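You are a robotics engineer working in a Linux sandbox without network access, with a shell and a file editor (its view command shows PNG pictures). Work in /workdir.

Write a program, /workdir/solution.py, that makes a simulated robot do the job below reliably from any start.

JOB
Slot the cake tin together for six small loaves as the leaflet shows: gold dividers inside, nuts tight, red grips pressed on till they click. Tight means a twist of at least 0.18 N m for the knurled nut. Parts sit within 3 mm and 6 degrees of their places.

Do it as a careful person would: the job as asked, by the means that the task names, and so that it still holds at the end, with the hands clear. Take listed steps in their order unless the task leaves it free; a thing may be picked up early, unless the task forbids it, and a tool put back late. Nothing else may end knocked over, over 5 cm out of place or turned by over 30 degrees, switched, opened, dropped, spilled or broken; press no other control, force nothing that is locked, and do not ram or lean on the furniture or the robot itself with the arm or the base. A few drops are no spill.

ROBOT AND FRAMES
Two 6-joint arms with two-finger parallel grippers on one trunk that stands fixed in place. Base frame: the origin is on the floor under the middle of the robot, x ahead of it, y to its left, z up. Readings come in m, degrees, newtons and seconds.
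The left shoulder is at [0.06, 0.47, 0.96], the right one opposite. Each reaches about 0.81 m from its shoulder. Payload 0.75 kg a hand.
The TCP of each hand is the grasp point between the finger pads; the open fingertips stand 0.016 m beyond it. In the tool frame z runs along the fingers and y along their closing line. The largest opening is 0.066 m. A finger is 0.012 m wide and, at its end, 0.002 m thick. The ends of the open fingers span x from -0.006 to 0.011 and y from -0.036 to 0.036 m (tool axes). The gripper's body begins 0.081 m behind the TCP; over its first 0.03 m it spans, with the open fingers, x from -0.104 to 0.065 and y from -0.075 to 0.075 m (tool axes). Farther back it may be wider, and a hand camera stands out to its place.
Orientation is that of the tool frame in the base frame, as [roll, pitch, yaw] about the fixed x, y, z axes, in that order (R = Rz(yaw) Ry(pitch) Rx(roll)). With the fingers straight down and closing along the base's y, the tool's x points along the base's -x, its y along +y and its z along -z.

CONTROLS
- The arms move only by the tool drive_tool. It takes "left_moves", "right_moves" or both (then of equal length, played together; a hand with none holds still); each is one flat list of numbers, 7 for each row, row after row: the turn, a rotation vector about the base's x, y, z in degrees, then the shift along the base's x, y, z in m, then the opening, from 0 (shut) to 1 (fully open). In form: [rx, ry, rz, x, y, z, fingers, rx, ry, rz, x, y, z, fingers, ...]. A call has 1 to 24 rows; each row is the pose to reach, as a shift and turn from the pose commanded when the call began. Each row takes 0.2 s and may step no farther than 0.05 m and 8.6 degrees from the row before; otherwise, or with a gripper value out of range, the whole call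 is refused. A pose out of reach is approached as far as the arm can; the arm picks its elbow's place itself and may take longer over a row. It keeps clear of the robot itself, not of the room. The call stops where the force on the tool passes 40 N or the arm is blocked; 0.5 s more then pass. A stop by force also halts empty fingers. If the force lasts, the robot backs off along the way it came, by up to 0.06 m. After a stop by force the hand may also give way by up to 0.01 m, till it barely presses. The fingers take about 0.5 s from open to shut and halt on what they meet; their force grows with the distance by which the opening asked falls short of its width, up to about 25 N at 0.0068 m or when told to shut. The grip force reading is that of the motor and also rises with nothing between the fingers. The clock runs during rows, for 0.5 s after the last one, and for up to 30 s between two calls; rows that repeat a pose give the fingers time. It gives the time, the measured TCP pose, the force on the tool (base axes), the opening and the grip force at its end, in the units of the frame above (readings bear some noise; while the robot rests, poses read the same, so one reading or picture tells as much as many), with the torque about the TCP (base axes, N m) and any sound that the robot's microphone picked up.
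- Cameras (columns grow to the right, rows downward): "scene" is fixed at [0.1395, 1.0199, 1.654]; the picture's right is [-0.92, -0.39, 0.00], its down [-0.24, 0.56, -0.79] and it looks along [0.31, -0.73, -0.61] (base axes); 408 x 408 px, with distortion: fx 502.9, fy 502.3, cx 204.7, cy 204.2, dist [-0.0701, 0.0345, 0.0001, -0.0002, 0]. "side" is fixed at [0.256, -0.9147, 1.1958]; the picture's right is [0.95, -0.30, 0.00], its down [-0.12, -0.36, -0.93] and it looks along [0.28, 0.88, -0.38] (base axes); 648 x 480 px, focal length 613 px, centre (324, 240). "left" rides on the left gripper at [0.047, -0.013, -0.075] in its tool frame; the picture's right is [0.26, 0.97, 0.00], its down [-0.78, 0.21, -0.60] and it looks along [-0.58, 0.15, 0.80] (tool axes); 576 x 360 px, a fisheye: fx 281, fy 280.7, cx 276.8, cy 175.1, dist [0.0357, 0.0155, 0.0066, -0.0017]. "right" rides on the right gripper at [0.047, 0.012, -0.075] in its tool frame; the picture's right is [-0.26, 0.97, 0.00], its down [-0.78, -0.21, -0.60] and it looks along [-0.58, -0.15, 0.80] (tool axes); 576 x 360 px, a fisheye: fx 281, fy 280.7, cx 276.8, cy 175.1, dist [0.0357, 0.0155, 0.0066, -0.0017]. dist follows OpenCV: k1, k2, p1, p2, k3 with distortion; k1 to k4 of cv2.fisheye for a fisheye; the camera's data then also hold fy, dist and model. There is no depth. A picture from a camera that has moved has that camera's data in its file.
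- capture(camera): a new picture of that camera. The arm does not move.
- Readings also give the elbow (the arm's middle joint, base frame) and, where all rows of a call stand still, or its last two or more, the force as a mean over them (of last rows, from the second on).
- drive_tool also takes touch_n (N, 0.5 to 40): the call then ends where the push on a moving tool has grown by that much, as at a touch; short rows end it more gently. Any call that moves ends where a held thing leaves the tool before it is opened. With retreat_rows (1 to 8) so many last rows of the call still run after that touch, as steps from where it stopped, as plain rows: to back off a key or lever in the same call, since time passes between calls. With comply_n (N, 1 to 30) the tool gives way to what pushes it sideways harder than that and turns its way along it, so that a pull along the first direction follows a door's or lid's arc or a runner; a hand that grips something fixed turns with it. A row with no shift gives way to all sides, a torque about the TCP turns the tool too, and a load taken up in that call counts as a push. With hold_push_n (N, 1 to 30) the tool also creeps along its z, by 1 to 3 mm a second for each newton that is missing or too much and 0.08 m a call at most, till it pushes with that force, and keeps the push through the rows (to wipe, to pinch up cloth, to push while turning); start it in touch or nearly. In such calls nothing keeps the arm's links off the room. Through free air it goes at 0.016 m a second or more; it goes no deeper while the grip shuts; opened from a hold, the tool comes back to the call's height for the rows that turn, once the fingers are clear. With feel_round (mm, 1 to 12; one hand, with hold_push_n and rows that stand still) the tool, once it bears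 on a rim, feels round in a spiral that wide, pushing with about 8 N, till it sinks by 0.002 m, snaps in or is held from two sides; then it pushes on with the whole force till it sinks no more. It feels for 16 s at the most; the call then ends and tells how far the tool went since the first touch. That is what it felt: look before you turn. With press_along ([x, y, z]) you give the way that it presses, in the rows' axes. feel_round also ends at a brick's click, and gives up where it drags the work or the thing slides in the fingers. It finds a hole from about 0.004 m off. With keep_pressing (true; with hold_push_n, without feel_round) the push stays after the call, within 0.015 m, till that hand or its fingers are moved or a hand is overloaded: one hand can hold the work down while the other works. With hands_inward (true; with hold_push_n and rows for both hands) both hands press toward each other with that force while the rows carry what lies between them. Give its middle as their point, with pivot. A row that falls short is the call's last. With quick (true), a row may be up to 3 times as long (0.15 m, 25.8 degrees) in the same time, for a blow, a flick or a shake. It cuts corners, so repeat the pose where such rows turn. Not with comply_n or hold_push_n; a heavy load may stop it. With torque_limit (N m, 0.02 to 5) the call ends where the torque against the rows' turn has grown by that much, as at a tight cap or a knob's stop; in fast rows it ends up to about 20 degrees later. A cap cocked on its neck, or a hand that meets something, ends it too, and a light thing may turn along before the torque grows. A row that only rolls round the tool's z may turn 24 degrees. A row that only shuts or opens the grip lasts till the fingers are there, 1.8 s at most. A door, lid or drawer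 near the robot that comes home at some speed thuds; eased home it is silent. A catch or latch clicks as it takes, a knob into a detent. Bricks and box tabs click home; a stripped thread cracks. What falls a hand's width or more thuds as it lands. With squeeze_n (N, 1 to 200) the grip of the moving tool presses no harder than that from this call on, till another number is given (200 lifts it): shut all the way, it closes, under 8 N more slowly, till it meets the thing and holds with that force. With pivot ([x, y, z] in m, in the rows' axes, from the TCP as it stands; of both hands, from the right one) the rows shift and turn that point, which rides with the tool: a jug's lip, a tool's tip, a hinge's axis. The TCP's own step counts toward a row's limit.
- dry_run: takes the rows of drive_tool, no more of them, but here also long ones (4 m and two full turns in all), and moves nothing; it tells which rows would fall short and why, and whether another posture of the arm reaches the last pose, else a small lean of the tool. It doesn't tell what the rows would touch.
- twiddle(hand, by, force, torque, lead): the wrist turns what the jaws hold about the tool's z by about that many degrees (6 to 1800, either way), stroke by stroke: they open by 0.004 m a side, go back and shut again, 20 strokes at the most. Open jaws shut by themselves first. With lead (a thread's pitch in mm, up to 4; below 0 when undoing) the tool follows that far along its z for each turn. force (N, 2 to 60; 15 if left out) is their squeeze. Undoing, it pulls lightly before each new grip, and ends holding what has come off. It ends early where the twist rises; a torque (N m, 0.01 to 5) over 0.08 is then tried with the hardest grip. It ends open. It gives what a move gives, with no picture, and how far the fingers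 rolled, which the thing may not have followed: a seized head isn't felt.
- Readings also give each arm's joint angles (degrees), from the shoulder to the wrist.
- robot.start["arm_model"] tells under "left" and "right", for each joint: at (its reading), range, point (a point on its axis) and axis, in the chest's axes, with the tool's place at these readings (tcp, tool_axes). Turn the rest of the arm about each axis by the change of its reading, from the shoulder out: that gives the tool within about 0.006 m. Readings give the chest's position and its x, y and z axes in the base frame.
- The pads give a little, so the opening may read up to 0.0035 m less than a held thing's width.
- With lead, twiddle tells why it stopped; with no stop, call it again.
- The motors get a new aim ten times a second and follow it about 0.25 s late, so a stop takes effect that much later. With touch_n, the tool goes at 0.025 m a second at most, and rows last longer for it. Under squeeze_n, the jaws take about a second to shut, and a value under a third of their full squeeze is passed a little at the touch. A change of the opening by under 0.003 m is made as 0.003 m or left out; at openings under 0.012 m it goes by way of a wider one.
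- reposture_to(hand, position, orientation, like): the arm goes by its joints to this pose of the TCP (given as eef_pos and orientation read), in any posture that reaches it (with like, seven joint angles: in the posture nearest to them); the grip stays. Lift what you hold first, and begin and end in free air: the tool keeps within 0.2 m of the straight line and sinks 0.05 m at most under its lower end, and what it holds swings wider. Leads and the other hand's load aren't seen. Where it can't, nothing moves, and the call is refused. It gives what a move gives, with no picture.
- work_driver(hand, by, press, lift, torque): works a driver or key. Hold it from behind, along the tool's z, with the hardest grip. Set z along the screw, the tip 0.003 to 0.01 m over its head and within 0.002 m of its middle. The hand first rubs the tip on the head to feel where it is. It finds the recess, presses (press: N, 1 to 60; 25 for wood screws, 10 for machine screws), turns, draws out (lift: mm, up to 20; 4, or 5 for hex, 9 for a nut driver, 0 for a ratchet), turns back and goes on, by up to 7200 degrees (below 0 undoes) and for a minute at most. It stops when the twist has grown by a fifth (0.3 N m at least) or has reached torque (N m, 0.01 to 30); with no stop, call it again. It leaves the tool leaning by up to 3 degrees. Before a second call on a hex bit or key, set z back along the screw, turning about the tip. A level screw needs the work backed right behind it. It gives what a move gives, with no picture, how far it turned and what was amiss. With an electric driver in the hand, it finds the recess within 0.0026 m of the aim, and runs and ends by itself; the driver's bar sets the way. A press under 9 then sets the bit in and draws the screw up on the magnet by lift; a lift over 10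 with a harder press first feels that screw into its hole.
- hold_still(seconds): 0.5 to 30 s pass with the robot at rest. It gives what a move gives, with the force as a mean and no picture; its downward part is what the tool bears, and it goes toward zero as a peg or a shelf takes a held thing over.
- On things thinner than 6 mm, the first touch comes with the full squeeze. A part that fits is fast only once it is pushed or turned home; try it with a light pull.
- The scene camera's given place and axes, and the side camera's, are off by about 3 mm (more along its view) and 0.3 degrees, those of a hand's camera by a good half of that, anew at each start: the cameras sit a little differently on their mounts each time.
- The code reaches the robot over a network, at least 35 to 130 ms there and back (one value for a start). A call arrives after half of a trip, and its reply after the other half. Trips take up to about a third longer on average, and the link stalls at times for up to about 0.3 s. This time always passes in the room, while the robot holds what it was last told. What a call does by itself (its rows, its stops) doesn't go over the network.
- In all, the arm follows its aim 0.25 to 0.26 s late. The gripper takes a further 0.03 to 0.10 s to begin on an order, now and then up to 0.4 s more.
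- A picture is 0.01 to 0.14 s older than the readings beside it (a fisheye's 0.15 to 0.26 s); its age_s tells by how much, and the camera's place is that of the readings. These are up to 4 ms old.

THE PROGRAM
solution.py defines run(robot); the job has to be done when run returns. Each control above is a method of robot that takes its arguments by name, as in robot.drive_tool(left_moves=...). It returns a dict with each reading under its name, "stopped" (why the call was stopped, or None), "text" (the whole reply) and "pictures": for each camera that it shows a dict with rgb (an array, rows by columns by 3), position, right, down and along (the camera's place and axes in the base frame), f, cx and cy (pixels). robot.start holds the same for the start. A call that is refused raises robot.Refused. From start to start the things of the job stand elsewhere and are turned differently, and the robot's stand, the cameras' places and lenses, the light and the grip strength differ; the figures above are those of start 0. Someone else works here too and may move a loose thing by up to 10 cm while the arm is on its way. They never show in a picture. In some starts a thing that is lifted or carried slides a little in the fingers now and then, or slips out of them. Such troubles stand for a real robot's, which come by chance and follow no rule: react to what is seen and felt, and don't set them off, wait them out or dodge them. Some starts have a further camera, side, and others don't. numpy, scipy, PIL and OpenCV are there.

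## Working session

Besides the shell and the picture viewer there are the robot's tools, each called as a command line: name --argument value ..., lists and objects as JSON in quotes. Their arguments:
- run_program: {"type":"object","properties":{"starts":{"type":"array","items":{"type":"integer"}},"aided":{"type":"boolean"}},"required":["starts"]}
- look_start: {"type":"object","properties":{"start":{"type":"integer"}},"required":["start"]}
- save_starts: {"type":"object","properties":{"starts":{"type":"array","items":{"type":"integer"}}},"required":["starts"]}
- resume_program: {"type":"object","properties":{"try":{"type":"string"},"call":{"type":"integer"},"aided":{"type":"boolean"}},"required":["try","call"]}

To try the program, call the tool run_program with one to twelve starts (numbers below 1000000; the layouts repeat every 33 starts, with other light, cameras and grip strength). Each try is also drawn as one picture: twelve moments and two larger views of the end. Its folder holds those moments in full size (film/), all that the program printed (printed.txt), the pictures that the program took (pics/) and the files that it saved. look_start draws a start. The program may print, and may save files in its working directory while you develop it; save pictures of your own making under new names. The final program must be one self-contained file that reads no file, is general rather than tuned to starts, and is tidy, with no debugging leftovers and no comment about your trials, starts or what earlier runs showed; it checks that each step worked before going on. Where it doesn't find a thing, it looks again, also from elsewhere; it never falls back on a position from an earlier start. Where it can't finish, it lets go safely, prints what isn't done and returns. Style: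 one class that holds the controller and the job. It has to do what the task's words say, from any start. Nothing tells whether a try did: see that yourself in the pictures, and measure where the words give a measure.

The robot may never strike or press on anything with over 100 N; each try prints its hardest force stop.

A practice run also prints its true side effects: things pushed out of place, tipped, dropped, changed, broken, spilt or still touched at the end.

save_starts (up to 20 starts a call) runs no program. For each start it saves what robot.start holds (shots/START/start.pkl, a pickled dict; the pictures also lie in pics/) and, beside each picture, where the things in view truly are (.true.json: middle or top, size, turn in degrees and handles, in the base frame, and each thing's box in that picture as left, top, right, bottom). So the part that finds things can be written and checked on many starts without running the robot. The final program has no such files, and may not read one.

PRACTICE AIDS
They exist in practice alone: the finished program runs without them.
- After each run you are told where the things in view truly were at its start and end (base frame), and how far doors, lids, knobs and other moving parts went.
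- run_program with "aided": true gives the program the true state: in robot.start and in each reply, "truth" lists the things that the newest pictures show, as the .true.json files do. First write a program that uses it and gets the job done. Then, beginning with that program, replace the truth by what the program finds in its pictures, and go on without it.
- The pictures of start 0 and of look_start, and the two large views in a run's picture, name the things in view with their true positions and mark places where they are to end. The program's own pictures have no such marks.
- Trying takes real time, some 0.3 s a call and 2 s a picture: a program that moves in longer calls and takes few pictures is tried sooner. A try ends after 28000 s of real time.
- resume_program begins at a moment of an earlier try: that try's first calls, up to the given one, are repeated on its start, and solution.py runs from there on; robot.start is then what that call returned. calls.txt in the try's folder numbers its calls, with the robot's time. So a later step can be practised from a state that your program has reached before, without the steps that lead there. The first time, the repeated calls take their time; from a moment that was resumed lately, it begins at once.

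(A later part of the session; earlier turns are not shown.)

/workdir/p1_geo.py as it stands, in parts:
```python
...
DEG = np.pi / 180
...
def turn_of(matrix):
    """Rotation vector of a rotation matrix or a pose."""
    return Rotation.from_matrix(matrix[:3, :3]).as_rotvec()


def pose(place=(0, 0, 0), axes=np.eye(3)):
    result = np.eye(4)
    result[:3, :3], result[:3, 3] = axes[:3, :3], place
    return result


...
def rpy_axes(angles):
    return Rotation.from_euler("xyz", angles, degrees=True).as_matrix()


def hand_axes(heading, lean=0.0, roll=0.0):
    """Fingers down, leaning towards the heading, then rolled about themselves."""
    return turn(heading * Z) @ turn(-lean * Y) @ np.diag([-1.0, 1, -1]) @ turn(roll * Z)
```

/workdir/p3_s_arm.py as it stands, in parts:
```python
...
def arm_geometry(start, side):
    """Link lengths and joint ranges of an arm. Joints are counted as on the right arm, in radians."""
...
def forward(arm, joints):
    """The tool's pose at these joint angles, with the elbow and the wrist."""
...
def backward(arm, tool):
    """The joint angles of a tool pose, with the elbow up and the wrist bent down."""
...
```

```bash
cd /workdir && ls -la && cat p1_geo.py && cat p2_vis.py
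```

```text
total 17928
drwxr-xr-x  7 agent agent     4096 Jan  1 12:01 .
drwxr-xr-x 22 root  root      4096 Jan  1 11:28 ..
-rw-r--r--  1 agent agent     1504 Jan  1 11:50 base0.py
-rw-r--r--  1 agent agent 18247692 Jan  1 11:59 bundle0.pkl
-rw-r--r--  1 agent agent     2998 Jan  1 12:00 dev.py
-rw-r--r--  1 agent agent     2168 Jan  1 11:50 exp.py
-rw-r--r--  1 agent agent     3106 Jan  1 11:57 fit_finger.py
-rw-r--r--  1 agent agent      572 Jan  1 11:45 kin.py
-rw-r--r--  1 agent agent      645 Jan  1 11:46 mont.py
-rw-r--r--  1 agent agent     2262 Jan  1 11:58 p1_geo.py
-rw-r--r--  1 agent agent    18089 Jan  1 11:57 p2_vis.py
-rw-r--r--  1 agent agent     2853 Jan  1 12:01 p3_parts.py
-rw-r--r--  1 agent agent     2350 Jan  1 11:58 p3_r_hand.py
-rw-r--r--  1 agent agent     2770 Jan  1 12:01 p3_s_arm.py
drwxr-xr-x  2 agent agent     4096 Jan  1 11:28 pics
drwxr-xr-x  4 agent agent     4096 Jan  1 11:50 runs
drwxr-xr-x 42 agent agent     4096 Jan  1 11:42 shots
-rw-r--r--  1 agent agent     3672 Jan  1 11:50 solution.py
drwxr-xr-x  3 agent agent     4096 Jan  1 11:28 start0
-rw-r--r--  1 agent agent      632 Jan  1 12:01 t.py
-rw-r--r--  1 agent agent      239 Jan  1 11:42 truthutil.py
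drwxr-xr-x  2 agent agent     4096 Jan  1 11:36 v
"""Slots the cake tin together: walls, dividers, nuts and grips."""
from types import SimpleNamespace as Record

import cv2
import numpy as np
from scipy.ndimage import maximum_filter, maximum_filter1d, uniform_filter1d
from scipy.spatial import ConvexHull
from scipy.spatial.transform import Rotation

MM = 0.001
DEG = np.pi / 180
X, Y, Z = np.eye(3)


# ---------------------------------------------------------------- geometry

def turn(vector):
    """Rotation matrix of a rotation vector."""
    return cv2.Rodrigues(np.asarray(vector, float))[0]


def turn_of(matrix):
    """Rotation vector of a rotation matrix or a pose."""
    return Rotation.from_matrix(matrix[:3, :3]).as_rotvec()


def pose(place=(0, 0, 0), axes=np.eye(3)):
    result = np.eye(4)
    result[:3, :3], result[:3, 3] = axes[:3, :3], place
    return result


def flat(x, y, z, yaw=0.0):
    return pose((x, y, z), turn(yaw * Z))


def nudge(step):
    """Pose of a small step: three shifts, then three turns."""
    return pose(step[:3], turn(step[3:]))


def step_of(frame):
    return np.r_[frame[:3, 3], turn_of(frame)]


def inverse(frame):
    return pose(-frame[:3, :3].T @ frame[:3, 3], frame[:3, :3].T)


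def apply(frame, points):
    return np.asarray(points, float) @ frame[:3, :3].T + frame[:3, 3]


def shifted(frame, shift):
    return pose(frame[:3, 3] + shift, frame)


def yaw_of(frame):
    return np.arctan2(frame[1, 0], frame[0, 0])


def wrap(angle, period=2 * np.pi):
    return (angle + period / 2) % period - period / 2


def length(vector):
    return np.linalg.norm(vector, axis=-1)


def unit(vector):
    return vector / (length(vector)[..., None] + 1e-12)


def angle_between(a, b):
    return np.arccos(np.clip(unit(a) @ unit(b), -1, 1))


def spread(shift_mm, turn_deg):
    """Standard deviations of a step, each given once or for the three axes."""
    return np.r_[np.broadcast_to(shift_mm, 3) * MM, np.broadcast_to(turn_deg, 3) * DEG]


def rpy_axes(angles):
    return Rotation.from_euler("xyz", angles, degrees=True).as_matrix()


def hand_axes(heading, lean=0.0, roll=0.0):
    """Fingers down, leaning towards the heading, then rolled about themselves."""
    return turn(heading * Z) @ turn(-lean * Y) @ np.diag([-1.0, 1, -1]) @ turn(roll * Z)


# ----------------------------------------------------------------- cameras

def camera_pose(shot):
    u, _, v = np.linalg.svd(np.column_stack([shot["right"], shot["down"], shot["along"]]))
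    return pose(shot["position"], u @ v)


def project(shot, points):
    """Pixels of points given in the camera's frame; those out of its cone land far outside."""
    x, y, z = np.moveaxis(points, -1, 0)
    k = shot.get("dist", np.zeros(5))
    radius = np.hypot(x, y) + 1e-12
    angle = np.arctan2(radius, z)
    if shot.get("model") == "fisheye":
        a2 = angle ** 2
        scale = angle * (1 + a2 * (k[0] + a2 * (k[1] + a2 * (k[2] + a2 * k[3])))) / radius
        u, v, wide = x * scale, y * scale, angle > 1.1
    else:
        x, y = x / np.maximum(z, 1e-3), y / np.maximum(z, 1e-3)
        r2 = x * x + y * y
        scale = 1 + r2 * (k[0] + r2 * (k[1] + r2 * k[4]))
        u = x * scale + 2 * k[2] * x * y + k[3] * (r2 + 2 * x * x)
        v = y * scale + k[2] * (r2 + 2 * y * y) + 2 * k[3] * x * y
        wide = angle > 0.95
    pixels = np.stack([shot["f"] * u + shot["cx"], shot.get("fy", shot["f"]) * v + shot["cy"]], -1)
    return np.where(wide[..., None], -1e3, pixels - PIXEL_CENTRE)


def rays(shot, pixels):
    """Unit directions, in the camera's frame, through the given pixels."""
    pixels = np.asarray(pixels, float).reshape(-1, 1, 2) + PIXEL_CENTRE
    matrix = np.array([[shot["f"], 0, shot["cx"]], [0, shot.get("fy", shot["f"]), shot["cy"]], [0, 0, 1]])
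    undo = cv2.fisheye.undistortPoints if shot.get("model") == "fisheye" else cv2.undistortPoints
    plain = undo(pixels, matrix, np.asarray(shot.get("dist", np.zeros(5)), float)).reshape(-1, 2)
    return unit(np.c_[plain, np.ones(len(plain))])


PIXEL_CENTRE = 0.5


def pick_up(image, pixels, outside=0):
    """Interpolated values of an image at an array (rows, columns, 2) of pixels."""
    pixels = pixels.astype(np.float32)
    return cv2.remap(image, pixels[..., 0], pixels[..., 1], cv2.INTER_LINEAR,
                     borderMode=cv2.BORDER_CONSTANT, borderValue=(outside,) * 4)


def in_picture(shot, pixels, border=3):
    rows, columns = shot["rgb"].shape[:2]
    return np.all((pixels > border) & (pixels < (columns - 1 - border, rows - 1 - border)), -1)


def make_view(shot, node, blocked=None):
    """A picture made ready for fitting. `node` is its camera, `blocked` masks what hides the scene."""
    rgb = shot["rgb"].astype(np.float32)
    fisheye = shot.get("model") == "fisheye"
    smooth = cv2.GaussianBlur(rgb, (0, 0), 1.0 if fisheye else 0.7)
    level = cv2.GaussianBlur(rgb.mean(2), (0, 0), 5)[..., None] + 25
    mix = np.array([[0.58, 0.58, 0.58], [1.4, 0, -1.4], [-1.0, 2.0, -1.0]], np.float32)
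    colours = smooth @ mix.T
    slopes = [cv2.Sobel(colours, cv2.CV_32F, dx, 1 - dx, ksize=3, scale=1 / 8) for dx in (1, 0)]
    if blocked is None:
        blocked = np.zeros(rgb.shape[:2], np.uint8)
    return Record(shot=shot, node=node, smooth=smooth, slopes=slopes, level=level[..., 0],
                  free=(blocked == 0).astype(np.float32), blur=1.6 if fisheye else 1.0)


# ------------------------------------------------------- shapes and frames

def make_node(frame, parent=None, shape=None, name=""):
    return Record(local=frame.copy(), parent=parent, shape=shape, name=name)


def world(node):
    return node.local if node.parent is None else world(node.parent) @ node.local


def hangs_on(node, other):
    return node is not None and (node is other or hangs_on(node.parent, other))


def make_shape(lines, boxes=(), rods=()):
    """Lines are rows of: point, tangent, half thickness, outward normal, trust, warmth, half strip.

    A line is the rim of a sheet: its near edge always shows, its far edge when the rim faces the camera.
    A line with a strip is a slot, of which both sides show.
    Warmth tells whether the outside is more wood-coloured (1) or less (-1) than the inside.
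    Rods are upright cylinders (x, y, bottom, top, radius, trust); boxes (low, high) only hide.
    """
    return Record(lines=np.vstack(lines), boxes=np.array(boxes, float).reshape(-1, 2, 3), rods=list(rods))


def line(a, b, half, normal=(0, 0, 0), trust=1.0, warmth=0, strip=(0, 0, 0), spacing=4 * MM):
    a, b = np.array(a, float), np.array(b, float)
    count = max(1, int(round(length(b - a) / spacing)))
    points = a + np.outer((np.arange(count) + 0.5) / count, b - a)
    return np.c_[points, np.tile(np.r_[unit(b - a), half, normal, trust, warmth, strip], (count, 1))]


def ring(centre, radius, half, count, trust=1.0):
    angles = np.arange(count) * 2 * np.pi / count
    out = np.c_[np.cos(angles), np.sin(angles), np.zeros(count)]
    return np.c_[centre + radius * out, np.cross(Z, out), np.tile(half * Z, (count, 1)), out,
                 np.tile([trust, 0, 0, 0, 0], (count, 1))]


def sheet_rim(low, high, thin, sides=None, **options):
    """The four rims of a box that is thin along one axis."""
    low, high = np.array(low, float), np.array(high, float)
    middle, half = (low + high) / 2, np.diag(high - low) / 2
    across = [axis for axis in range(3) if axis != thin]
    lines = []
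    for out, along in (across, across[::-1]):
        for sign in (-1, 1):
            if sides is None or (out, sign) in sides:
                centre = middle + sign * half[out]
                reach = half[along] - unit(half[along]) * MM
                lines.append(line(centre - reach, centre + reach, half[thin], sign * unit(half[out]), **options))
    return lines


def box_edges(low, high, **options):
    """The twelve edges of a box, each as a rim of no thickness."""
    low, high = np.array(low, float), np.array(high, float)
    lines = []
    for along in range(3):
        a, b = [axis for axis in range(3) if axis != along]
        for at_a in (low[a], high[a]):
            for at_b in (low[b], high[b]):
                start, end = low.copy(), high.copy()
                start[[a, b]] = end[[a, b]] = at_a, at_b
                lines.append(line(start, end, np.zeros(3), **options))
    return lines


def hidden(eye, points, solids, slack=1.2 * MM):
    """Which points are hidden from the eye by the boxes of the solids, given as (pose, boxes)."""
    result = np.zeros(len(points), bool)
    reach = 1 - slack / length(points - eye)[:, None]
    for frame, boxes in solids:
        if len(boxes) and len(points):
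            start = (eye - frame[:3, 3]) @ frame[:3, :3]
            way = (points - eye) @ frame[:3, :3]
            times = (boxes - start) / np.where(np.abs(way) < 1e-9, 1e-9, way)[:, None, None]
            enter, leave = times.min(2).max(2), times.max(2).min(2)
            result |= ((enter < leave) & (enter < reach) & (leave > 0)).any(1)
    return result


def outline(shape, eye):
    """The edges of a shape as seen from the eye: pairs of points, tangents, outward ways, trust, warmth."""
    lines = shape.lines
    point, tangent, half, normal, strip = (lines[:, i:i + 3] for i in (0, 3, 6, 9, 14))
    sight = eye - point
    near = half * np.sign(np.sum(half * sight, 1))[:, None]
    both = np.sum(normal * sight, 1) > 0
    first, second = point + near + strip, point + np.where(both[:, None], -near, near) - strip
    parts = [np.c_[first, second, tangent, normal, lines[:, 12:14]]]
    for x, y, bottom, top, radius, trust in shape.rods:
        side = radius * unit(np.cross(Z, eye - (x, y, 0)))
        axis = line((x, y, bottom), (x, y, top), np.zeros(3), trust=trust)
        parts.append(np.c_[axis[:, :3] + side, axis[:, :3] - side, axis[:, 3:6], axis[:, 9:14]])
    return np.vstack(parts)


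# ------------------------------------------------------------ edge fitting

def edge_samples(view, bodies, solids):
    """The visible edge points of the bodies in a view."""
    camera = world(view.node)
    rows = []
    for index, body in enumerate(bodies):
        frame = world(body)
        edges = outline(body.shape, apply(inverse(frame), camera[:3, 3]))
        rows.append(np.c_[apply(frame, edges[:, :3]), apply(frame, edges[:, 3:6]), edges[:, 6:9] @ frame[:3, :3].T,
                          edges[:, 9:12] @ frame[:3, :3].T, edges[:, 12:], np.full(len(edges), index)])
    rows = np.vstack(rows)
    back = inverse(camera)

    def pixels(points):
        return project(view.shot, apply(back, points))

    # Edges that lie well apart in the picture are measured one by one.
    apart = length(pixels(rows[:, :3]) - pixels(rows[:, 3:6])) > 5 * view.blur
    far = rows[apart]
    far[:, :3] = far[:, 3:6]
    rows[apart, 3:6] = rows[apart, :3]
    rows = np.vstack([rows, far])
    rows = rows[in_picture(view.shot, pixels(rows[:, :3])) & in_picture(view.shot, pixels(rows[:, 3:6]))]
    first, second = hidden(camera[:3, 3], rows[:, :3], solids), hidden(camera[:3, 3], rows[:, 3:6], solids)
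    rows[second, 3:6] = rows[second, :3]
    rows[first, :3] = rows[first, 3:6]
    rows = rows[~(first & second)]
    point = (rows[:, :3] + rows[:, 3:6]) / 2
    at = pixels(point)
    slope = np.stack([pixels(point + 1e-5 * axis) - at for axis in np.eye(3)], -1) / 1e-5
    run = np.einsum("nij,nj->ni", slope, rows[:, 6:9])
    normal = unit(run)[:, ::-1] * (1, -1)
    pull = np.einsum("ni,nij->nj", normal, slope)
    # Points that crowd together in the picture tell no more than one of them.
    trust = rows[:, 12] * np.minimum(1, length(run) * 4 * MM / (3 * view.blur))
    return Record(point=point, at=at, normal=normal, pull=pull, trust=trust, body=rows[:, 14].astype(int),
                  width=np.abs(np.sum(pull * (rows[:, :3] - rows[:, 3:6]), 1)),
                  warmth=rows[:, 13] * np.sign(np.sum(pull * rows[:, 9:12], 1)))


def edge_profiles(view, samples, shifts):
    """How much the picture looks like each sample's edge at each shift along its normal (0 to 1), and how sharply."""
    normal, width = samples.normal[:, None], samples.width[:, None]
    along = normal[..., ::-1] * (1, -1)
    centre = samples.at[:, None] + normal * shifts[:, None]
    across, beside = [], []
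    for side in (-0.5, 0.5):
        spots = centre + side * width[..., None] * normal
        dx, dy = (sum(pick_up(slope, spots + k * view.blur * along) for k in (-1, 0, 1)) / 3 for slope in view.slopes)
        across.append(dx * normal[..., :1] + dy * normal[..., 1:])
        beside.append(dx * along[..., :1] + dy * along[..., 1:])
    overlap = np.exp(-(width / (2 * view.blur)) ** 2)

    def energy(pair):
        return (np.sum((pair[0] + pair[1]) ** 2, -1) / (2 + 2 * overlap)
                + np.sum((pair[0] - pair[1]) ** 2, -1) / (2.15 - 2 * overlap))

    sharp = energy(across)
    faint = (0.035 / view.blur * pick_up(view.level, centre, 255)) ** 2
    score = sharp / (sharp + faint + 6 * energy(beside))
    warmer = samples.warmth[:, None] * (across[0] + across[1])[..., 1]
    score *= np.where(warmer < 0, 0.3, 1)
    return score, sharp, pick_up(view.free, centre) > 0.99


def measure(views, bodies, solids, free, scale, reach):
    """Edge profiles of all views, with the way in which each moves with the free nodes."""
    shifts = np.arange(-reach, reach + 0.1, 0.5 if reach < 12 else 1.0)
    parts = []
    for index, view in enumerate(views):
        samples = edge_samples(view, bodies, solids)
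        if not len(samples.at):
            continue
        blocks = []
        for node in free:
            frame = world(node)
            sign = np.array([hangs_on(body, node) for body in bodies], float) - hangs_on(view.node, node)
            pull = samples.pull @ frame[:3, :3] * sign[samples.body][:, None]
            blocks += [pull, np.cross(apply(inverse(frame), samples.point), pull)]
        parts.append((np.hstack(blocks) @ scale, *edge_profiles(view, samples, shifts), samples.trust, samples.body,
                      np.full(len(samples.at), index), samples.at, samples.normal))
    if not parts:
        return None
    moves, score, sharp, free_spot, trust, body, view, at, normal = map(np.concatenate, zip(*parts))
    left, middle, right = sharp[:, :-2], sharp[:, 1:-1], sharp[:, 2:]
    peak = np.pad((middle >= left) & (middle > right), ((0, 0), (1, 1))) & free_spot
    fine = np.pad(0.5 * (left - right) / np.minimum(left - 2 * middle + right, -1e-9), ((0, 0), (1, 1)))
    # A peak counts for less beside a much stronger one.
    rival = maximum_filter1d(sharp, 2 * int(2.5 / (shifts[1] - shifts[0])) + 1, axis=1)
    strength = np.where(peak, score * np.sqrt(sharp / (rival + 1e-9)), 0)
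    best = np.argsort(-strength, 1)[:, :4 + int(reach) // 3]
    where = np.take_along_axis(shifts + np.clip(fine, -1, 1) * (shifts[1] - shifts[0]), best, 1)
    return Record(moves=moves, shifts=shifts, strength=strength, open=free_spot, trust=trust, body=body, view=view,
                  at=at, normal=normal, where=where, how=np.take_along_axis(strength, best, 1))


def match(seen, step, tolerance):
    """For each sample the best edge near where the step puts it: its offset from there and its quality."""
    offset = seen.where - (seen.moves @ step)[:, None]
    quality = seen.how * np.exp(-0.5 * (offset / tolerance) ** 2)
    best = quality.argmax(1)[:, None]
    return np.take_along_axis(offset, best, 1)[:, 0], np.take_along_axis(quality, best, 1)[:, 0]


def settle(seen, state, step, tolerances):
    """Robust least squares on the measured profiles. Returns the step, its merit and its information."""
    for tolerance in tolerances:
        offset, quality = match(seen, step, tolerance)
        weighted = seen.moves.T * (seen.trust * quality / max(tolerance, EDGE_NOISE) ** 2)
        information = weighted @ seen.moves + np.eye(len(state))
        step = step + np.linalg.solve(information, weighted @ offset - state - step)
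    merit = seen.trust @ match(seen, step, 1.0)[1] - 0.8 * np.sum((state + step) ** 2)
    return step, merit, information


def search(seen, state, count):
    """Promising steps among many drawn from the prior."""
    draws = np.random.default_rng(0).standard_normal((count, len(state))) * np.linspace(0.3, 1.4, count)[:, None]
    draws -= state
    size = seen.shifts[1] - seen.shifts[0]
    span = max(3, len(seen.shifts) // 12) | 1
    table = uniform_filter1d(maximum_filter1d(seen.strength, span, axis=1), span, axis=1)
    table = np.where(seen.open, table - table.mean(1, keepdims=True), 0) * seen.trust[:, None]
    table = np.pad(table, ((0, 0), (1, 1))).astype(np.float32)
    rows = np.arange(0, len(table), 1 + len(table) // 500)
    moved = (draws @ seen.moves[rows].T).astype(np.float32)
    index = np.clip((moved - seen.shifts[0]) / size + 1.5, 0, table.shape[1] - 1).astype(np.int32)
    merit = table[rows, index].sum(1) - 0.3 * np.sum((draws + state) ** 2, 1)
    found = []
    while len(found) < 10 and merit.max() > -np.inf:
        best = merit.argmax()
        found.append(draws[best])
        merit[np.sqrt(np.mean((moved - moved[best]) ** 2, 1)) < span * size * 0.5] = -np.inf
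    return found, span * size


EDGE_NOISE = 1.0


def fit(views, bodies, free, others=(), draws=2500, rounds=2):
    """Moves the free nodes till the bodies' edges lie on those in the pictures.

    `free` pairs each node with its standard deviations (or a square root of its covariance) in its own frame;
    `others` only hide. Returns the share of edges found for each body and each node's remaining covariance.
    """
    nodes = [node for node, _ in free]
    scale = np.zeros((6 * len(free),) * 2)
    for i, (_, root) in enumerate(free):
        scale[6 * i:6 * i + 6, 6 * i:6 * i + 6] = np.diag(root) if np.ndim(root) == 1 else root
    scale = scale[:, np.abs(scale).sum(0) > 0]
    starts = [node.local.copy() for node in nodes]

    def look(state, reach):
        for node, start, step in zip(nodes, starts, (scale @ state).reshape(-1, 6)):
            node.local = start @ nudge(step)
        solids = [(world(body), body.shape.boxes) for body in list(bodies) + list(others)]
        return measure(views, bodies, solids, nodes, scale, reach)

    state = np.zeros(scale.shape[1])
    seen = look(state, 5)
    if seen is not None and draws:
        reach = np.clip(3 * np.percentile(length(seen.moves), 75), 5, 45) // 1
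        seen = look(state, reach) if reach > 5 else seen
        steps, width = search(seen, state, draws)
        tried = [settle(seen, state, step, np.geomspace(max(width, 2.0), 1.0, 6)) for step in [0 * state] + steps]
        tried.sort(key=lambda result: -result[1])
        rivals = [tried[0][0]]
        for step, merit, _ in tried[1:]:
            fresh = all(np.sqrt(np.mean((seen.moves @ (step - other)) ** 2)) > 1 for other in rivals)
            if fresh and merit > 0.75 * tried[0][1] and len(rivals) < 3:
                rivals.append(step)
    else:
        rivals = [state]
    results = []
    for state in rivals:
        for tolerances in [(2.5, 2, 1.5, 1.2, 1)] * (rounds - 1) + [(1.2, 1, 0.8, 0.8)]:
            seen = look(state, 5)
            if seen is None:
                break
            step, merit, information = settle(seen, state, 0 * state, tolerances)
            state = state + step
        else:
            results.append((merit, state, step, information, seen))
    if not results:
        look(0 * state, 1)
        return Record(merit=0.0, count=np.zeros(len(bodies)), share=np.zeros(len(bodies)), total=0.0, strain=0.0,
                      covariance=scale @ scale.T, seen=None)
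    merit, state, step, information, seen = max(results, key=lambda result: result[0])
    for node, start, change in zip(nodes, starts, (scale @ state).reshape(-1, 6)):
        node.local = start @ nudge(change)
    offset, quality = match(seen, step, 1.0)
    expected = seen.trust * seen.open[:, len(seen.shifts) // 2]
    count = np.bincount(seen.body, expected, len(bodies))
    found = np.bincount(seen.body, expected * quality, len(bodies))
    seen.offset, seen.quality = offset, quality
    return Record(merit=merit, count=count, share=found / (count + 1e-6), total=found.sum() / (count.sum() + 1e-6),
                  strain=length(state), covariance=scale @ np.linalg.solve(information, scale.T), seen=seen)
```

```bash
cd /workdir && cat p3_parts.py p3_r_hand.py p3_s_arm.py dev.py base0.py truthutil.py
```

```text
# --------------------------------------------------------------- the parts

TABLE = 0.74
PLATE_HALF, PLATE_THICK = 0.12, 2 * MM
STUD_AT, STUD_TOP, STUD_RADIUS = (0.099, 0.099), 0.084, 3 * MM
PEG_AT, PEG_HIGH = 0.108, 18 * MM
WALL_HALF, WALL_HIGH = 0.114, 0.07
LONG_ROWS, CROSS_ROWS = (-0.09, 0.0, 0.09), (-0.09, -0.03, 0.03, 0.09)
SLOT_HALF, SLOT_DEEP, SLOT_MOUTH = 1.5 * MM, 0.035, 3 * MM
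BOARD_THICK = 8 * MM


def wall_shape(slots, upward):
    """A wall along x, standing on its origin."""
    half, gap = MM * Y, SLOT_HALF + SLOT_MOUTH
    cut, whole, out = (WALL_HIGH, 0, Z) if upward else (0, WALL_HIGH, -Z)
    root = cut - out[2] * SLOT_DEEP
    lines = [line((-WALL_HALF + MM, 0, whole), (WALL_HALF - MM, 0, whole), half, -out, 0.5 if upward else 1)]
    lines += [line((end * WALL_HALF, 0, MM), (end * WALL_HALF, 0, WALL_HIGH - MM), half, end * X) for end in (-1, 1)]
    for slot in slots:
        lines.append(line((slot, 0, root + out[2] * MM), (slot, 0, cut - out[2] * 4 * MM), half, strip=SLOT_HALF * X))
    boxes = [((-WALL_HALF, -MM, min(root, whole)), (WALL_HALF, MM, max(root, whole)))]
    ends = [-WALL_HALF - SLOT_HALF, *slots, WALL_HALF + SLOT_HALF]
    for a, b in zip(ends, ends[1:]):
        lines.append(line((a + gap, 0, cut), (b - gap, 0, cut), half, out, 1 if upward else 0.5))
        boxes.append(((a + SLOT_HALF, -MM, min(root, cut)), (b - SLOT_HALF, MM, max(root, cut))))
    return make_shape(lines, boxes)


def plate_shape():
    """The floor plate, on the table under its origin; the side walls run along x."""
    slab = (-PLATE_HALF, -PLATE_HALF, 0), (PLATE_HALF, PLATE_HALF, PLATE_THICK)
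    lines, boxes = sheet_rim(*slab, 2, warmth=1), [slab]
    for x in (-PEG_AT, PEG_AT):
        for y in LONG_ROWS:
            for side in (-3.5 * MM, 3.5 * MM):
                peg = (x - 4 * MM, y + side - 2 * MM, PLATE_THICK), (x + 4 * MM, y + side + 2 * MM, PEG_HIGH)
                boxes.append(peg)
    rods = [(i * STUD_AT[0], j * STUD_AT[1], 4 * MM, STUD_TOP - MM, STUD_RADIUS, 1.0) for i in (-1, 1) for j in (-1, 1)]
    return make_shape(lines, boxes, rods)


def stand_shape(half, rows, clip_at):
    """A stand, on the table under its origin, with clips for walls that run along x."""
    board = (-half[0], -half[1], 0), (half[0], half[1], BOARD_THICK)
    lines, boxes = sheet_rim(*board, 2, trust=0.7), [board]
    for y in rows:
        for x in (-clip_at, clip_at):
            boxes.append(((x - 8 * MM, y - 5 * MM, BOARD_THICK), (x + 8 * MM, y + 5 * MM, 0.028)))
    return make_shape(lines, boxes)


LONG_WALL, CROSS_WALL = wall_shape(CROSS_ROWS, True), wall_shape(LONG_ROWS, False)
PLATE = plate_shape()
SMALL_ROWS, LARGE_ROWS = (0.02, 0.075, 0.13), (-0.09, -0.03, 0.03, 0.09)
SMALL_STAND, LARGE_STAND = stand_shape((0.135, 0.16), SMALL_ROWS, 0.06), stand_shape((0.16, 0.135), LARGE_ROWS, 0.05)


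# ---------------------------------------------------------------- the hand

OPEN, TIP, PAD_X = 0.066, 0.016, 3 * MM
# One finger, in tool axes with y counted outwards from its pad: three edges that show, and three convex lumps.
FINGER_EDGES = MM * np.array([[(8, 0.3, 16), (-2.3, 0.3, 16)], [(-2.3, 0.3, 16), (-26.9, 7.2, -52)],
                              [(8.1, 0.7, 16), (18.8, 22.1, -35)]])
FINGER_LUMPS = [MM * np.array([(x, y, z) for x, z, *across in lump for y in across]) for lump in (
    [(8, 16, 0, 1), (-2.3, 16, 0, 1), (-27, -52, 7, 22), (19, -35, 5, 22), (-27, -62, 7, 25)],
    [(19, -36, 5, 25), (25, -43, 6, 25), (27, -50, 6, 25), (25, -58, 7, 25), (-25, -62, 7, 25)],
    [(19, -56, 7, 26), (19, -90, 9, 26), (-20, -56, 7, 26), (-20, -90, 9, 26)])]


def finger_shape(gap):
    return make_shape([line(*(edge + gap / 2 * Y) * (1, side, 1), np.zeros(3), spacing=2 * MM)
                       for edge in FINGER_EDGES for side in (-1, 1)])


def finger_mask(shot, mount, gap):
    """The pixels of a hand camera that show the hand's own fingers or lie outside the lens."""
    rows, columns = shot["rgb"].shape[:2]
    grid = np.stack(np.meshgrid(np.arange(1, columns, 3), np.arange(1, rows, 3)), -1)
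    sight = rays(shot, grid)
    covered = sight[:, 2] < np.cos(1.08)
    sight = sight @ mount[:3, :3].T
    for lump in FINGER_LUMPS:
        for side in (-1, 1):
            faces = ConvexHull((lump + gap / 2 * Y) * (1, side, 1) - mount[:3, 3]).equations
            closing = sight @ faces[:, :3].T
            times = -faces[:, 3] / np.where(np.abs(closing) < 1e-9, 1e-9, closing)
            enter = np.where(closing < 0, times, 0).max(1)
            covered |= enter < np.where(closing >= 0, times, 1).min(1)
    mask = cv2.resize(covered.reshape(grid.shape[:2]).astype(np.uint8), (columns, rows), interpolation=cv2.INTER_NEAREST)
    return cv2.dilate(mask, cv2.getStructuringElement(cv2.MORPH_ELLIPSE, (11, 11)))


def find_mount(shots, mount):
    """The camera's true place on the hand, from pictures (shot, gap) of its own open fingers."""
    node = make_node(mount)
    views = [make_view(shot, node) for shot, _ in shots]
    fingers = make_node(np.eye(4), shape=finger_shape(shots[0][1]))
    result = fit(views, [fingers], [(node, spread((1.6, 1.6, 3), 0.15))], draws=1000)
    return node.local, result.total


# ---------------------------------------------------------------- the arms

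def arm_geometry(start, side):
    """Link lengths and joint ranges of an arm. Joints are counted as on the right arm, in radians."""
    model = start["arm_model"][side]
    shoulder, elbow, wrist = (np.array(model["point"][i]) for i in (1, 3, 5))
    signs = np.array([-1, 1, 1, -1, 1, -1]) if side == "left" else np.ones(6)
    used = [0, 1, 3, 4, 5, 6]
    upper = elbow - shoulder
    at = np.array(model["at"])[used] * DEG
    outward = turn(signs[0] * at[0] * Z) @ X
    return Record(shoulder=shoulder + start["chest position"], upper=length(upper), fore=length(wrist - elbow),
                  hand=length(model["tcp"] - wrist), crook=np.arctan2(upper @ outward, upper[2]) - at[1],
                  limits=np.sort(np.array(model["range"])[used] * DEG * signs[:, None], 1))


def forward(arm, joints):
    """The tool's pose at these joint angles, with the elbow and the wrist."""
    waist = turn(joints[0] * Z)
    elbow = arm.shoulder + arm.upper * waist @ turn((joints[1] + arm.crook) * Y) @ Z
    forearm = waist @ turn((joints[1] + joints[2]) * Y)
    wrist = elbow + arm.fore * forearm @ Z
    axes = forearm @ turn(joints[3] * Z) @ turn(joints[4] * Y) @ turn(joints[5] * Z)
    return pose(wrist + arm.hand * axes @ Z, axes), elbow, wrist


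def stretch(arm, tool):
    """The distance from the shoulder to the wrist, as a share of the straight arm."""
    return length(tool[:3, 3] - arm.hand * tool[:3, 2] - arm.shoulder) / (arm.upper + arm.fore)


def backward(arm, tool):
    """The joint angles of a tool pose, with the elbow up and the wrist bent down."""
    wrist = tool[:3, 3] - arm.hand * tool[:3, 2] - arm.shoulder
    bend = np.arccos(np.clip((wrist @ wrist - arm.upper ** 2 - arm.fore ** 2) / (2 * arm.upper * arm.fore), -1, 1))
    waist = np.arctan2(wrist[1], wrist[0])
    lift = (np.arctan2(np.hypot(*wrist[:2]), wrist[2]) - arm.crook
            - np.arctan2(arm.fore * np.sin(bend), arm.upper + arm.fore * np.cos(bend)))
    rest = (turn(waist * Z) @ turn((lift + bend + arm.crook) * Y)).T @ tool[:3, :3]
    return np.array([waist, lift, bend + arm.crook, np.arctan2(rest[1, 2], rest[0, 2]),
                     np.arccos(np.clip(rest[2, 2], -1, 1)), np.arctan2(rest[2, 1], -rest[2, 0])])


def jacobian(arm, joints):
    """How the tool shifts and turns, in base axes, with each joint."""
    tool, elbow, wrist = forward(arm, joints)
    pitch = turn(joints[0] * Z) @ Y
    forearm = unit(wrist - elbow)
    axes = np.array([Z, pitch, pitch, forearm, turn(joints[3] * forearm) @ pitch, tool[:3, 2]])
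    points = np.array([arm.shoulder, arm.shoulder, elbow, wrist, wrist, wrist])
    return np.vstack([np.cross(axes, tool[:3, 3] - points).T, axes.T])

import pickle,sys,time,glob,os
for f in sorted(glob.glob('/workdir/p[1-3]_*.py')): exec(open(f).read())
from mont import mont
from truthutil import truth
np.set_printoptions(precision=4,suppress=True,linewidth=200)
def draw(view,bodies,others=(),res=None,vi=0,sc=2,crop=None,gamma=0.8):
    im=(255*(view.shot['rgb'][...,::-1]/255.)**gamma).astype(np.uint8)
    im=cv2.resize(im,None,fx=sc,fy=sc,interpolation=cv2.INTER_CUBIC)
    S=edge_samples(view,bodies,[(world(b),b.shape.boxes) for b in list(bodies)+list(others)])
    def P(p): return tuple(int(round(v*16)) for v in ((p+0.5)*sc-0.5))
    if len(S.at):
      fr=pick_up(view.free,S.at[None])[0]
      for a,n,w,f in zip(S.at,S.normal,S.width,fr):
        if f<0.99: continue
        for s in (-.5,.5): cv2.circle(im,P(a+s*w*n),10,(0,255,0),-1,cv2.LINE_AA,4)
    if res is not None and res.seen is not None:
        m=(res.seen.view==vi)&(res.seen.quality<0.2)&res.seen.open[:,len(res.seen.shifts)//2]
        for a in res.seen.at[m]: cv2.circle(im,P(a),14,(255,0,255),-1,cv2.LINE_AA,4)
    if crop: im=im[int(crop[1]*sc):int(crop[3]*sc),int(crop[0]*sc):int(crop[2]*sc)]
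    return im
def scene_from_truth(T):
    g=lambda n:[t for t in T if t['name']==n]
    p=g('tin floor plate')[0]; plate=make_node(flat(*p['centre'][:2],TABLE,p['yaw']*DEG),shape=PLATE,name='plate')
    m=g('middle divider')[0]; F=flat(*m['centre'][:2],TABLE,m['yaw']*DEG)@flat(0,-0.075,0)
    small=make_node(F,shape=SMALL_STAND,name='small')
    cw=g('cross divider')+g('end wall'); c=np.mean([t['centre'] for t in cw],0)
    large=make_node(flat(c[0],c[1],TABLE,cw[0]['yaw']*DEG),shape=LARGE_STAND,name='large')
    walls=[make_node(flat(0,y,BOARD_THICK),small,LONG_WALL) for y in SMALL_ROWS]+[make_node(flat(0,y,BOARD_THICK),large,CROSS_WALL) for y in LARGE_ROWS]
    return plate,small,large,walls
def start(s): return pickle.load(open(f'/workdir/shots/{s}/start.pkl','rb'))
def read_pose(d,c): return pose(d[c+'_eef_pos'],rpy_axes(d[c+'_orientation']))
def given_mount(d,c): return inverse(read_pose(d,c))@camera_pose(d['pictures'][c])
def rectify(shot,cam,F,u,v,w,ur,vr,res=10,gamma=0.6,grid=5):
    """plane in frame F through point w, axes u, v (mm ranges)"""
    us=np.arange(ur[0],ur[1],1/res); vs=np.arange(vr[1],vr[0],-1/res)
    P=(us[None,:,None]*u+vs[:,None,None]*v+np.array(w))*MM
    px=project(shot,apply(inverse(cam)@F,P)).astype(np.float32)
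    im=cv2.remap(shot['rgb'][...,::-1].copy(),px[...,0],px[...,1],cv2.INTER_CUBIC)
    im=(255*(im/255.)**gamma).astype(np.uint8)
    for a in range(int(np.ceil(ur[0]/grid))*grid,int(ur[1]),grid):
        if a%(2*grid)==0: cv2.putText(im,str(a),(int((a-ur[0])*res)-8,12),0,0.4,(0,255,255),1)
        for b in range(int(np.ceil(vr[0]/grid))*grid,int(vr[1]),grid): cv2.circle(im,(int((a-ur[0])*res),int((vr[1]-b)*res)),1,(0,255,0),-1)
    for b in range(int(np.ceil(vr[0]/grid))*grid,int(vr[1]),grid):
        if b%(2*grid)==0: cv2.putText(im,str(b),(0,int((vr[1]-b)*res)+4),0,0.4,(0,255,255),1)
    return im
import numpy as np, pickle, time
from scipy.spatial.transform import Rotation as Rot
def rv(v): return Rot.from_rotvec(v).as_matrix()
def lg(R): return Rot.from_matrix(R).as_rotvec()
def rpy(o): return Rot.from_euler('xyz',o,degrees=True).as_matrix()
def tool_R(heading,tilt,roll=0):
    D=np.diag([-1.,1,-1])
    return rv([0,0,np.radians(heading)])@rv([0,-np.radians(tilt),0])@D@rv([0,0,np.radians(roll)])
class C:
    def __init__(s,robot):
        s.r=robot; s.last=robot.start
        s.cmd={h:(rpy(s.last[h+'_orientation']),np.array(s.last[h+'_eef_pos'])) for h in('left','right')}
        s.log=[]; s.moves=[]
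    def go(s,h,p,R,g=1.0,rep=1,quiet=False,**k):
        R0,p0=s.cmd[h]; d=np.array(p)-p0; w=np.degrees(lg(R@R0.T))
        n=int(max(np.linalg.norm(d)/0.04,np.linalg.norm(w)/7.5))+1
        rows=[]
        for i in range(1,n+1): rows+=list(w*i/n)+list(d*i/n)+[g]
        rows+=rows[-7:]*min(rep,24-n)
        s.last=s.r.drive_tool(**{h+'_moves':[float(x) for x in rows]},**k)
        s.cmd[h]=(R,np.array(p))
        s.moves.append((h,R,np.array(p),{a:b for a,b in s.last.items() if a not in('truth','text')}))
        if not quiet: print('go',h,np.round(p,3),'->',s.last[h+'_eef_pos'],'rot err',np.round(np.degrees(lg(rpy(s.last[h+'_orientation'])@R.T)),1),s.last['stopped'])
    def pic(s,c):
        r=s.r.capture(camera=c); r['n_moves']=len(s.moves); s.log.append(r); return r
    def save(s):
        pickle.dump(dict(log=s.log,moves=s.moves,start=s.r.start),open('log.pkl','wb'))
import json,glob,os
def truth(s):
    T={}
    for f in glob.glob(f'/workdir/shots/{s}/pics/*.true.json'):
        for t in json.load(open(f))['things']:
            T[(t['name'],tuple(t['centre']))]=t
    return [T[k] for k in sorted(T)]
```

View /workdir/start0/pics/000_scene.png

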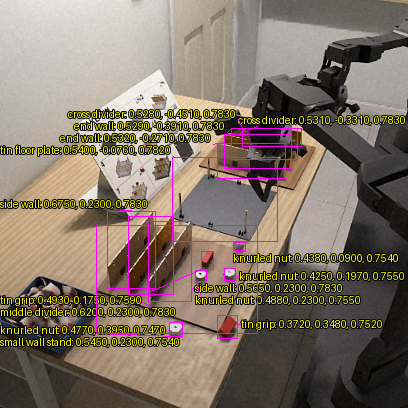

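View /workdir/start0/pics/000_side.png

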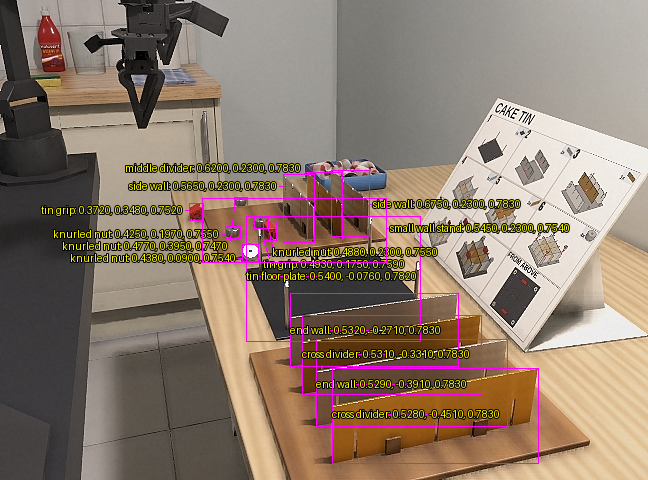

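```bash
cd /workdir && cat > exp_fric.py <<'EOF'
import pickle,time
def run(robot):
    st=robot.start
    arms={h:arm_geometry(st,h) for h in ('left','right')}
    cmd={h:pose(st[h+'_eef_pos'],rpy_axes(st[h+'_orientation'])) for h in arms}
    log=[]
    def send(paths):
        kw={}
        for h,ps in paths.items():
            rows=[]
            for p in ps: rows+=list(turn_of(p[:3,:3]@cmd[h][:3,:3].T)/DEG)+list(p[:3,3]-cmd[h][:3,3])+[1.0]
            kw[h+'_moves']=[float(v) for v in rows]; cmd[h]=ps[-1]
        r=robot.drive_tool(**kw)
        log.append(({h:list(ps) for h,ps in paths.items()},{k:v for k,v in r.items() if k not in('truth','pictures')}))
        return r
    def far(q1,n=16):
        paths={}
        for h in arms:
            q0=backward(arms[h],cmd[h]); paths[h]=[forward(arms[h],q0+(q1[h]-q0)*(i+1)/n)[0] for i in range(n)]
        return send(paths)
    rng=np.random.default_rng(1)
    for k,(pl,pr) in enumerate([(pose((0.5,0.2,0.92),hand_axes(-0.3,0.3,0.3)),pose((0.5,-0.2,0.92),hand_axes(0.3,0.3,-0.3))),
                  (pose((0.36,0.35,0.9),hand_axes(0,0,0)),pose((0.62,-0.15,0.93),hand_axes(0.5,0.6,0)))]):
        q={'left':backward(arms['left'],pl),'right':backward(arms['right'],pr)}
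        r=far(q)
        if k==0: print(r['text'])
        d=np.zeros(6)
        seq=[0.5]*6+[-0.5]*12+[0.25]*16+[0]*3
        for s in seq:
            d=d+s*DEG*np.array([0.5,-1,1,1,1,1])
            send({h:[forward(arms[h],q[h]+d)[0]] for h in arms})
        for i in range(30):
            d=np.clip(d+rng.standard_normal(6)*DEG*rng.choice([0.5,1.5])*np.array([0.5,.7,1,1,1,1]),-4*DEG,4*DEG)
            q0={h:backward(arms[h],cmd[h]) for h in arms}
            send({h:[forward(arms[h],q0[h]+(q[h]+d-q0[h])*t)[0] for t in (0.5,1)] for h in arms})
            if i%5==0: send({h:[cmd[h]]*3 for h in arms})
    pickle.dump(dict(log=log,start={k:v for k,v in st.items() if k!='pictures'}),open('log.pkl','wb'))
EOF
cat p1_geo.py p3_s_arm.py exp_fric.py > solution.py
```

```text
(no output)
```

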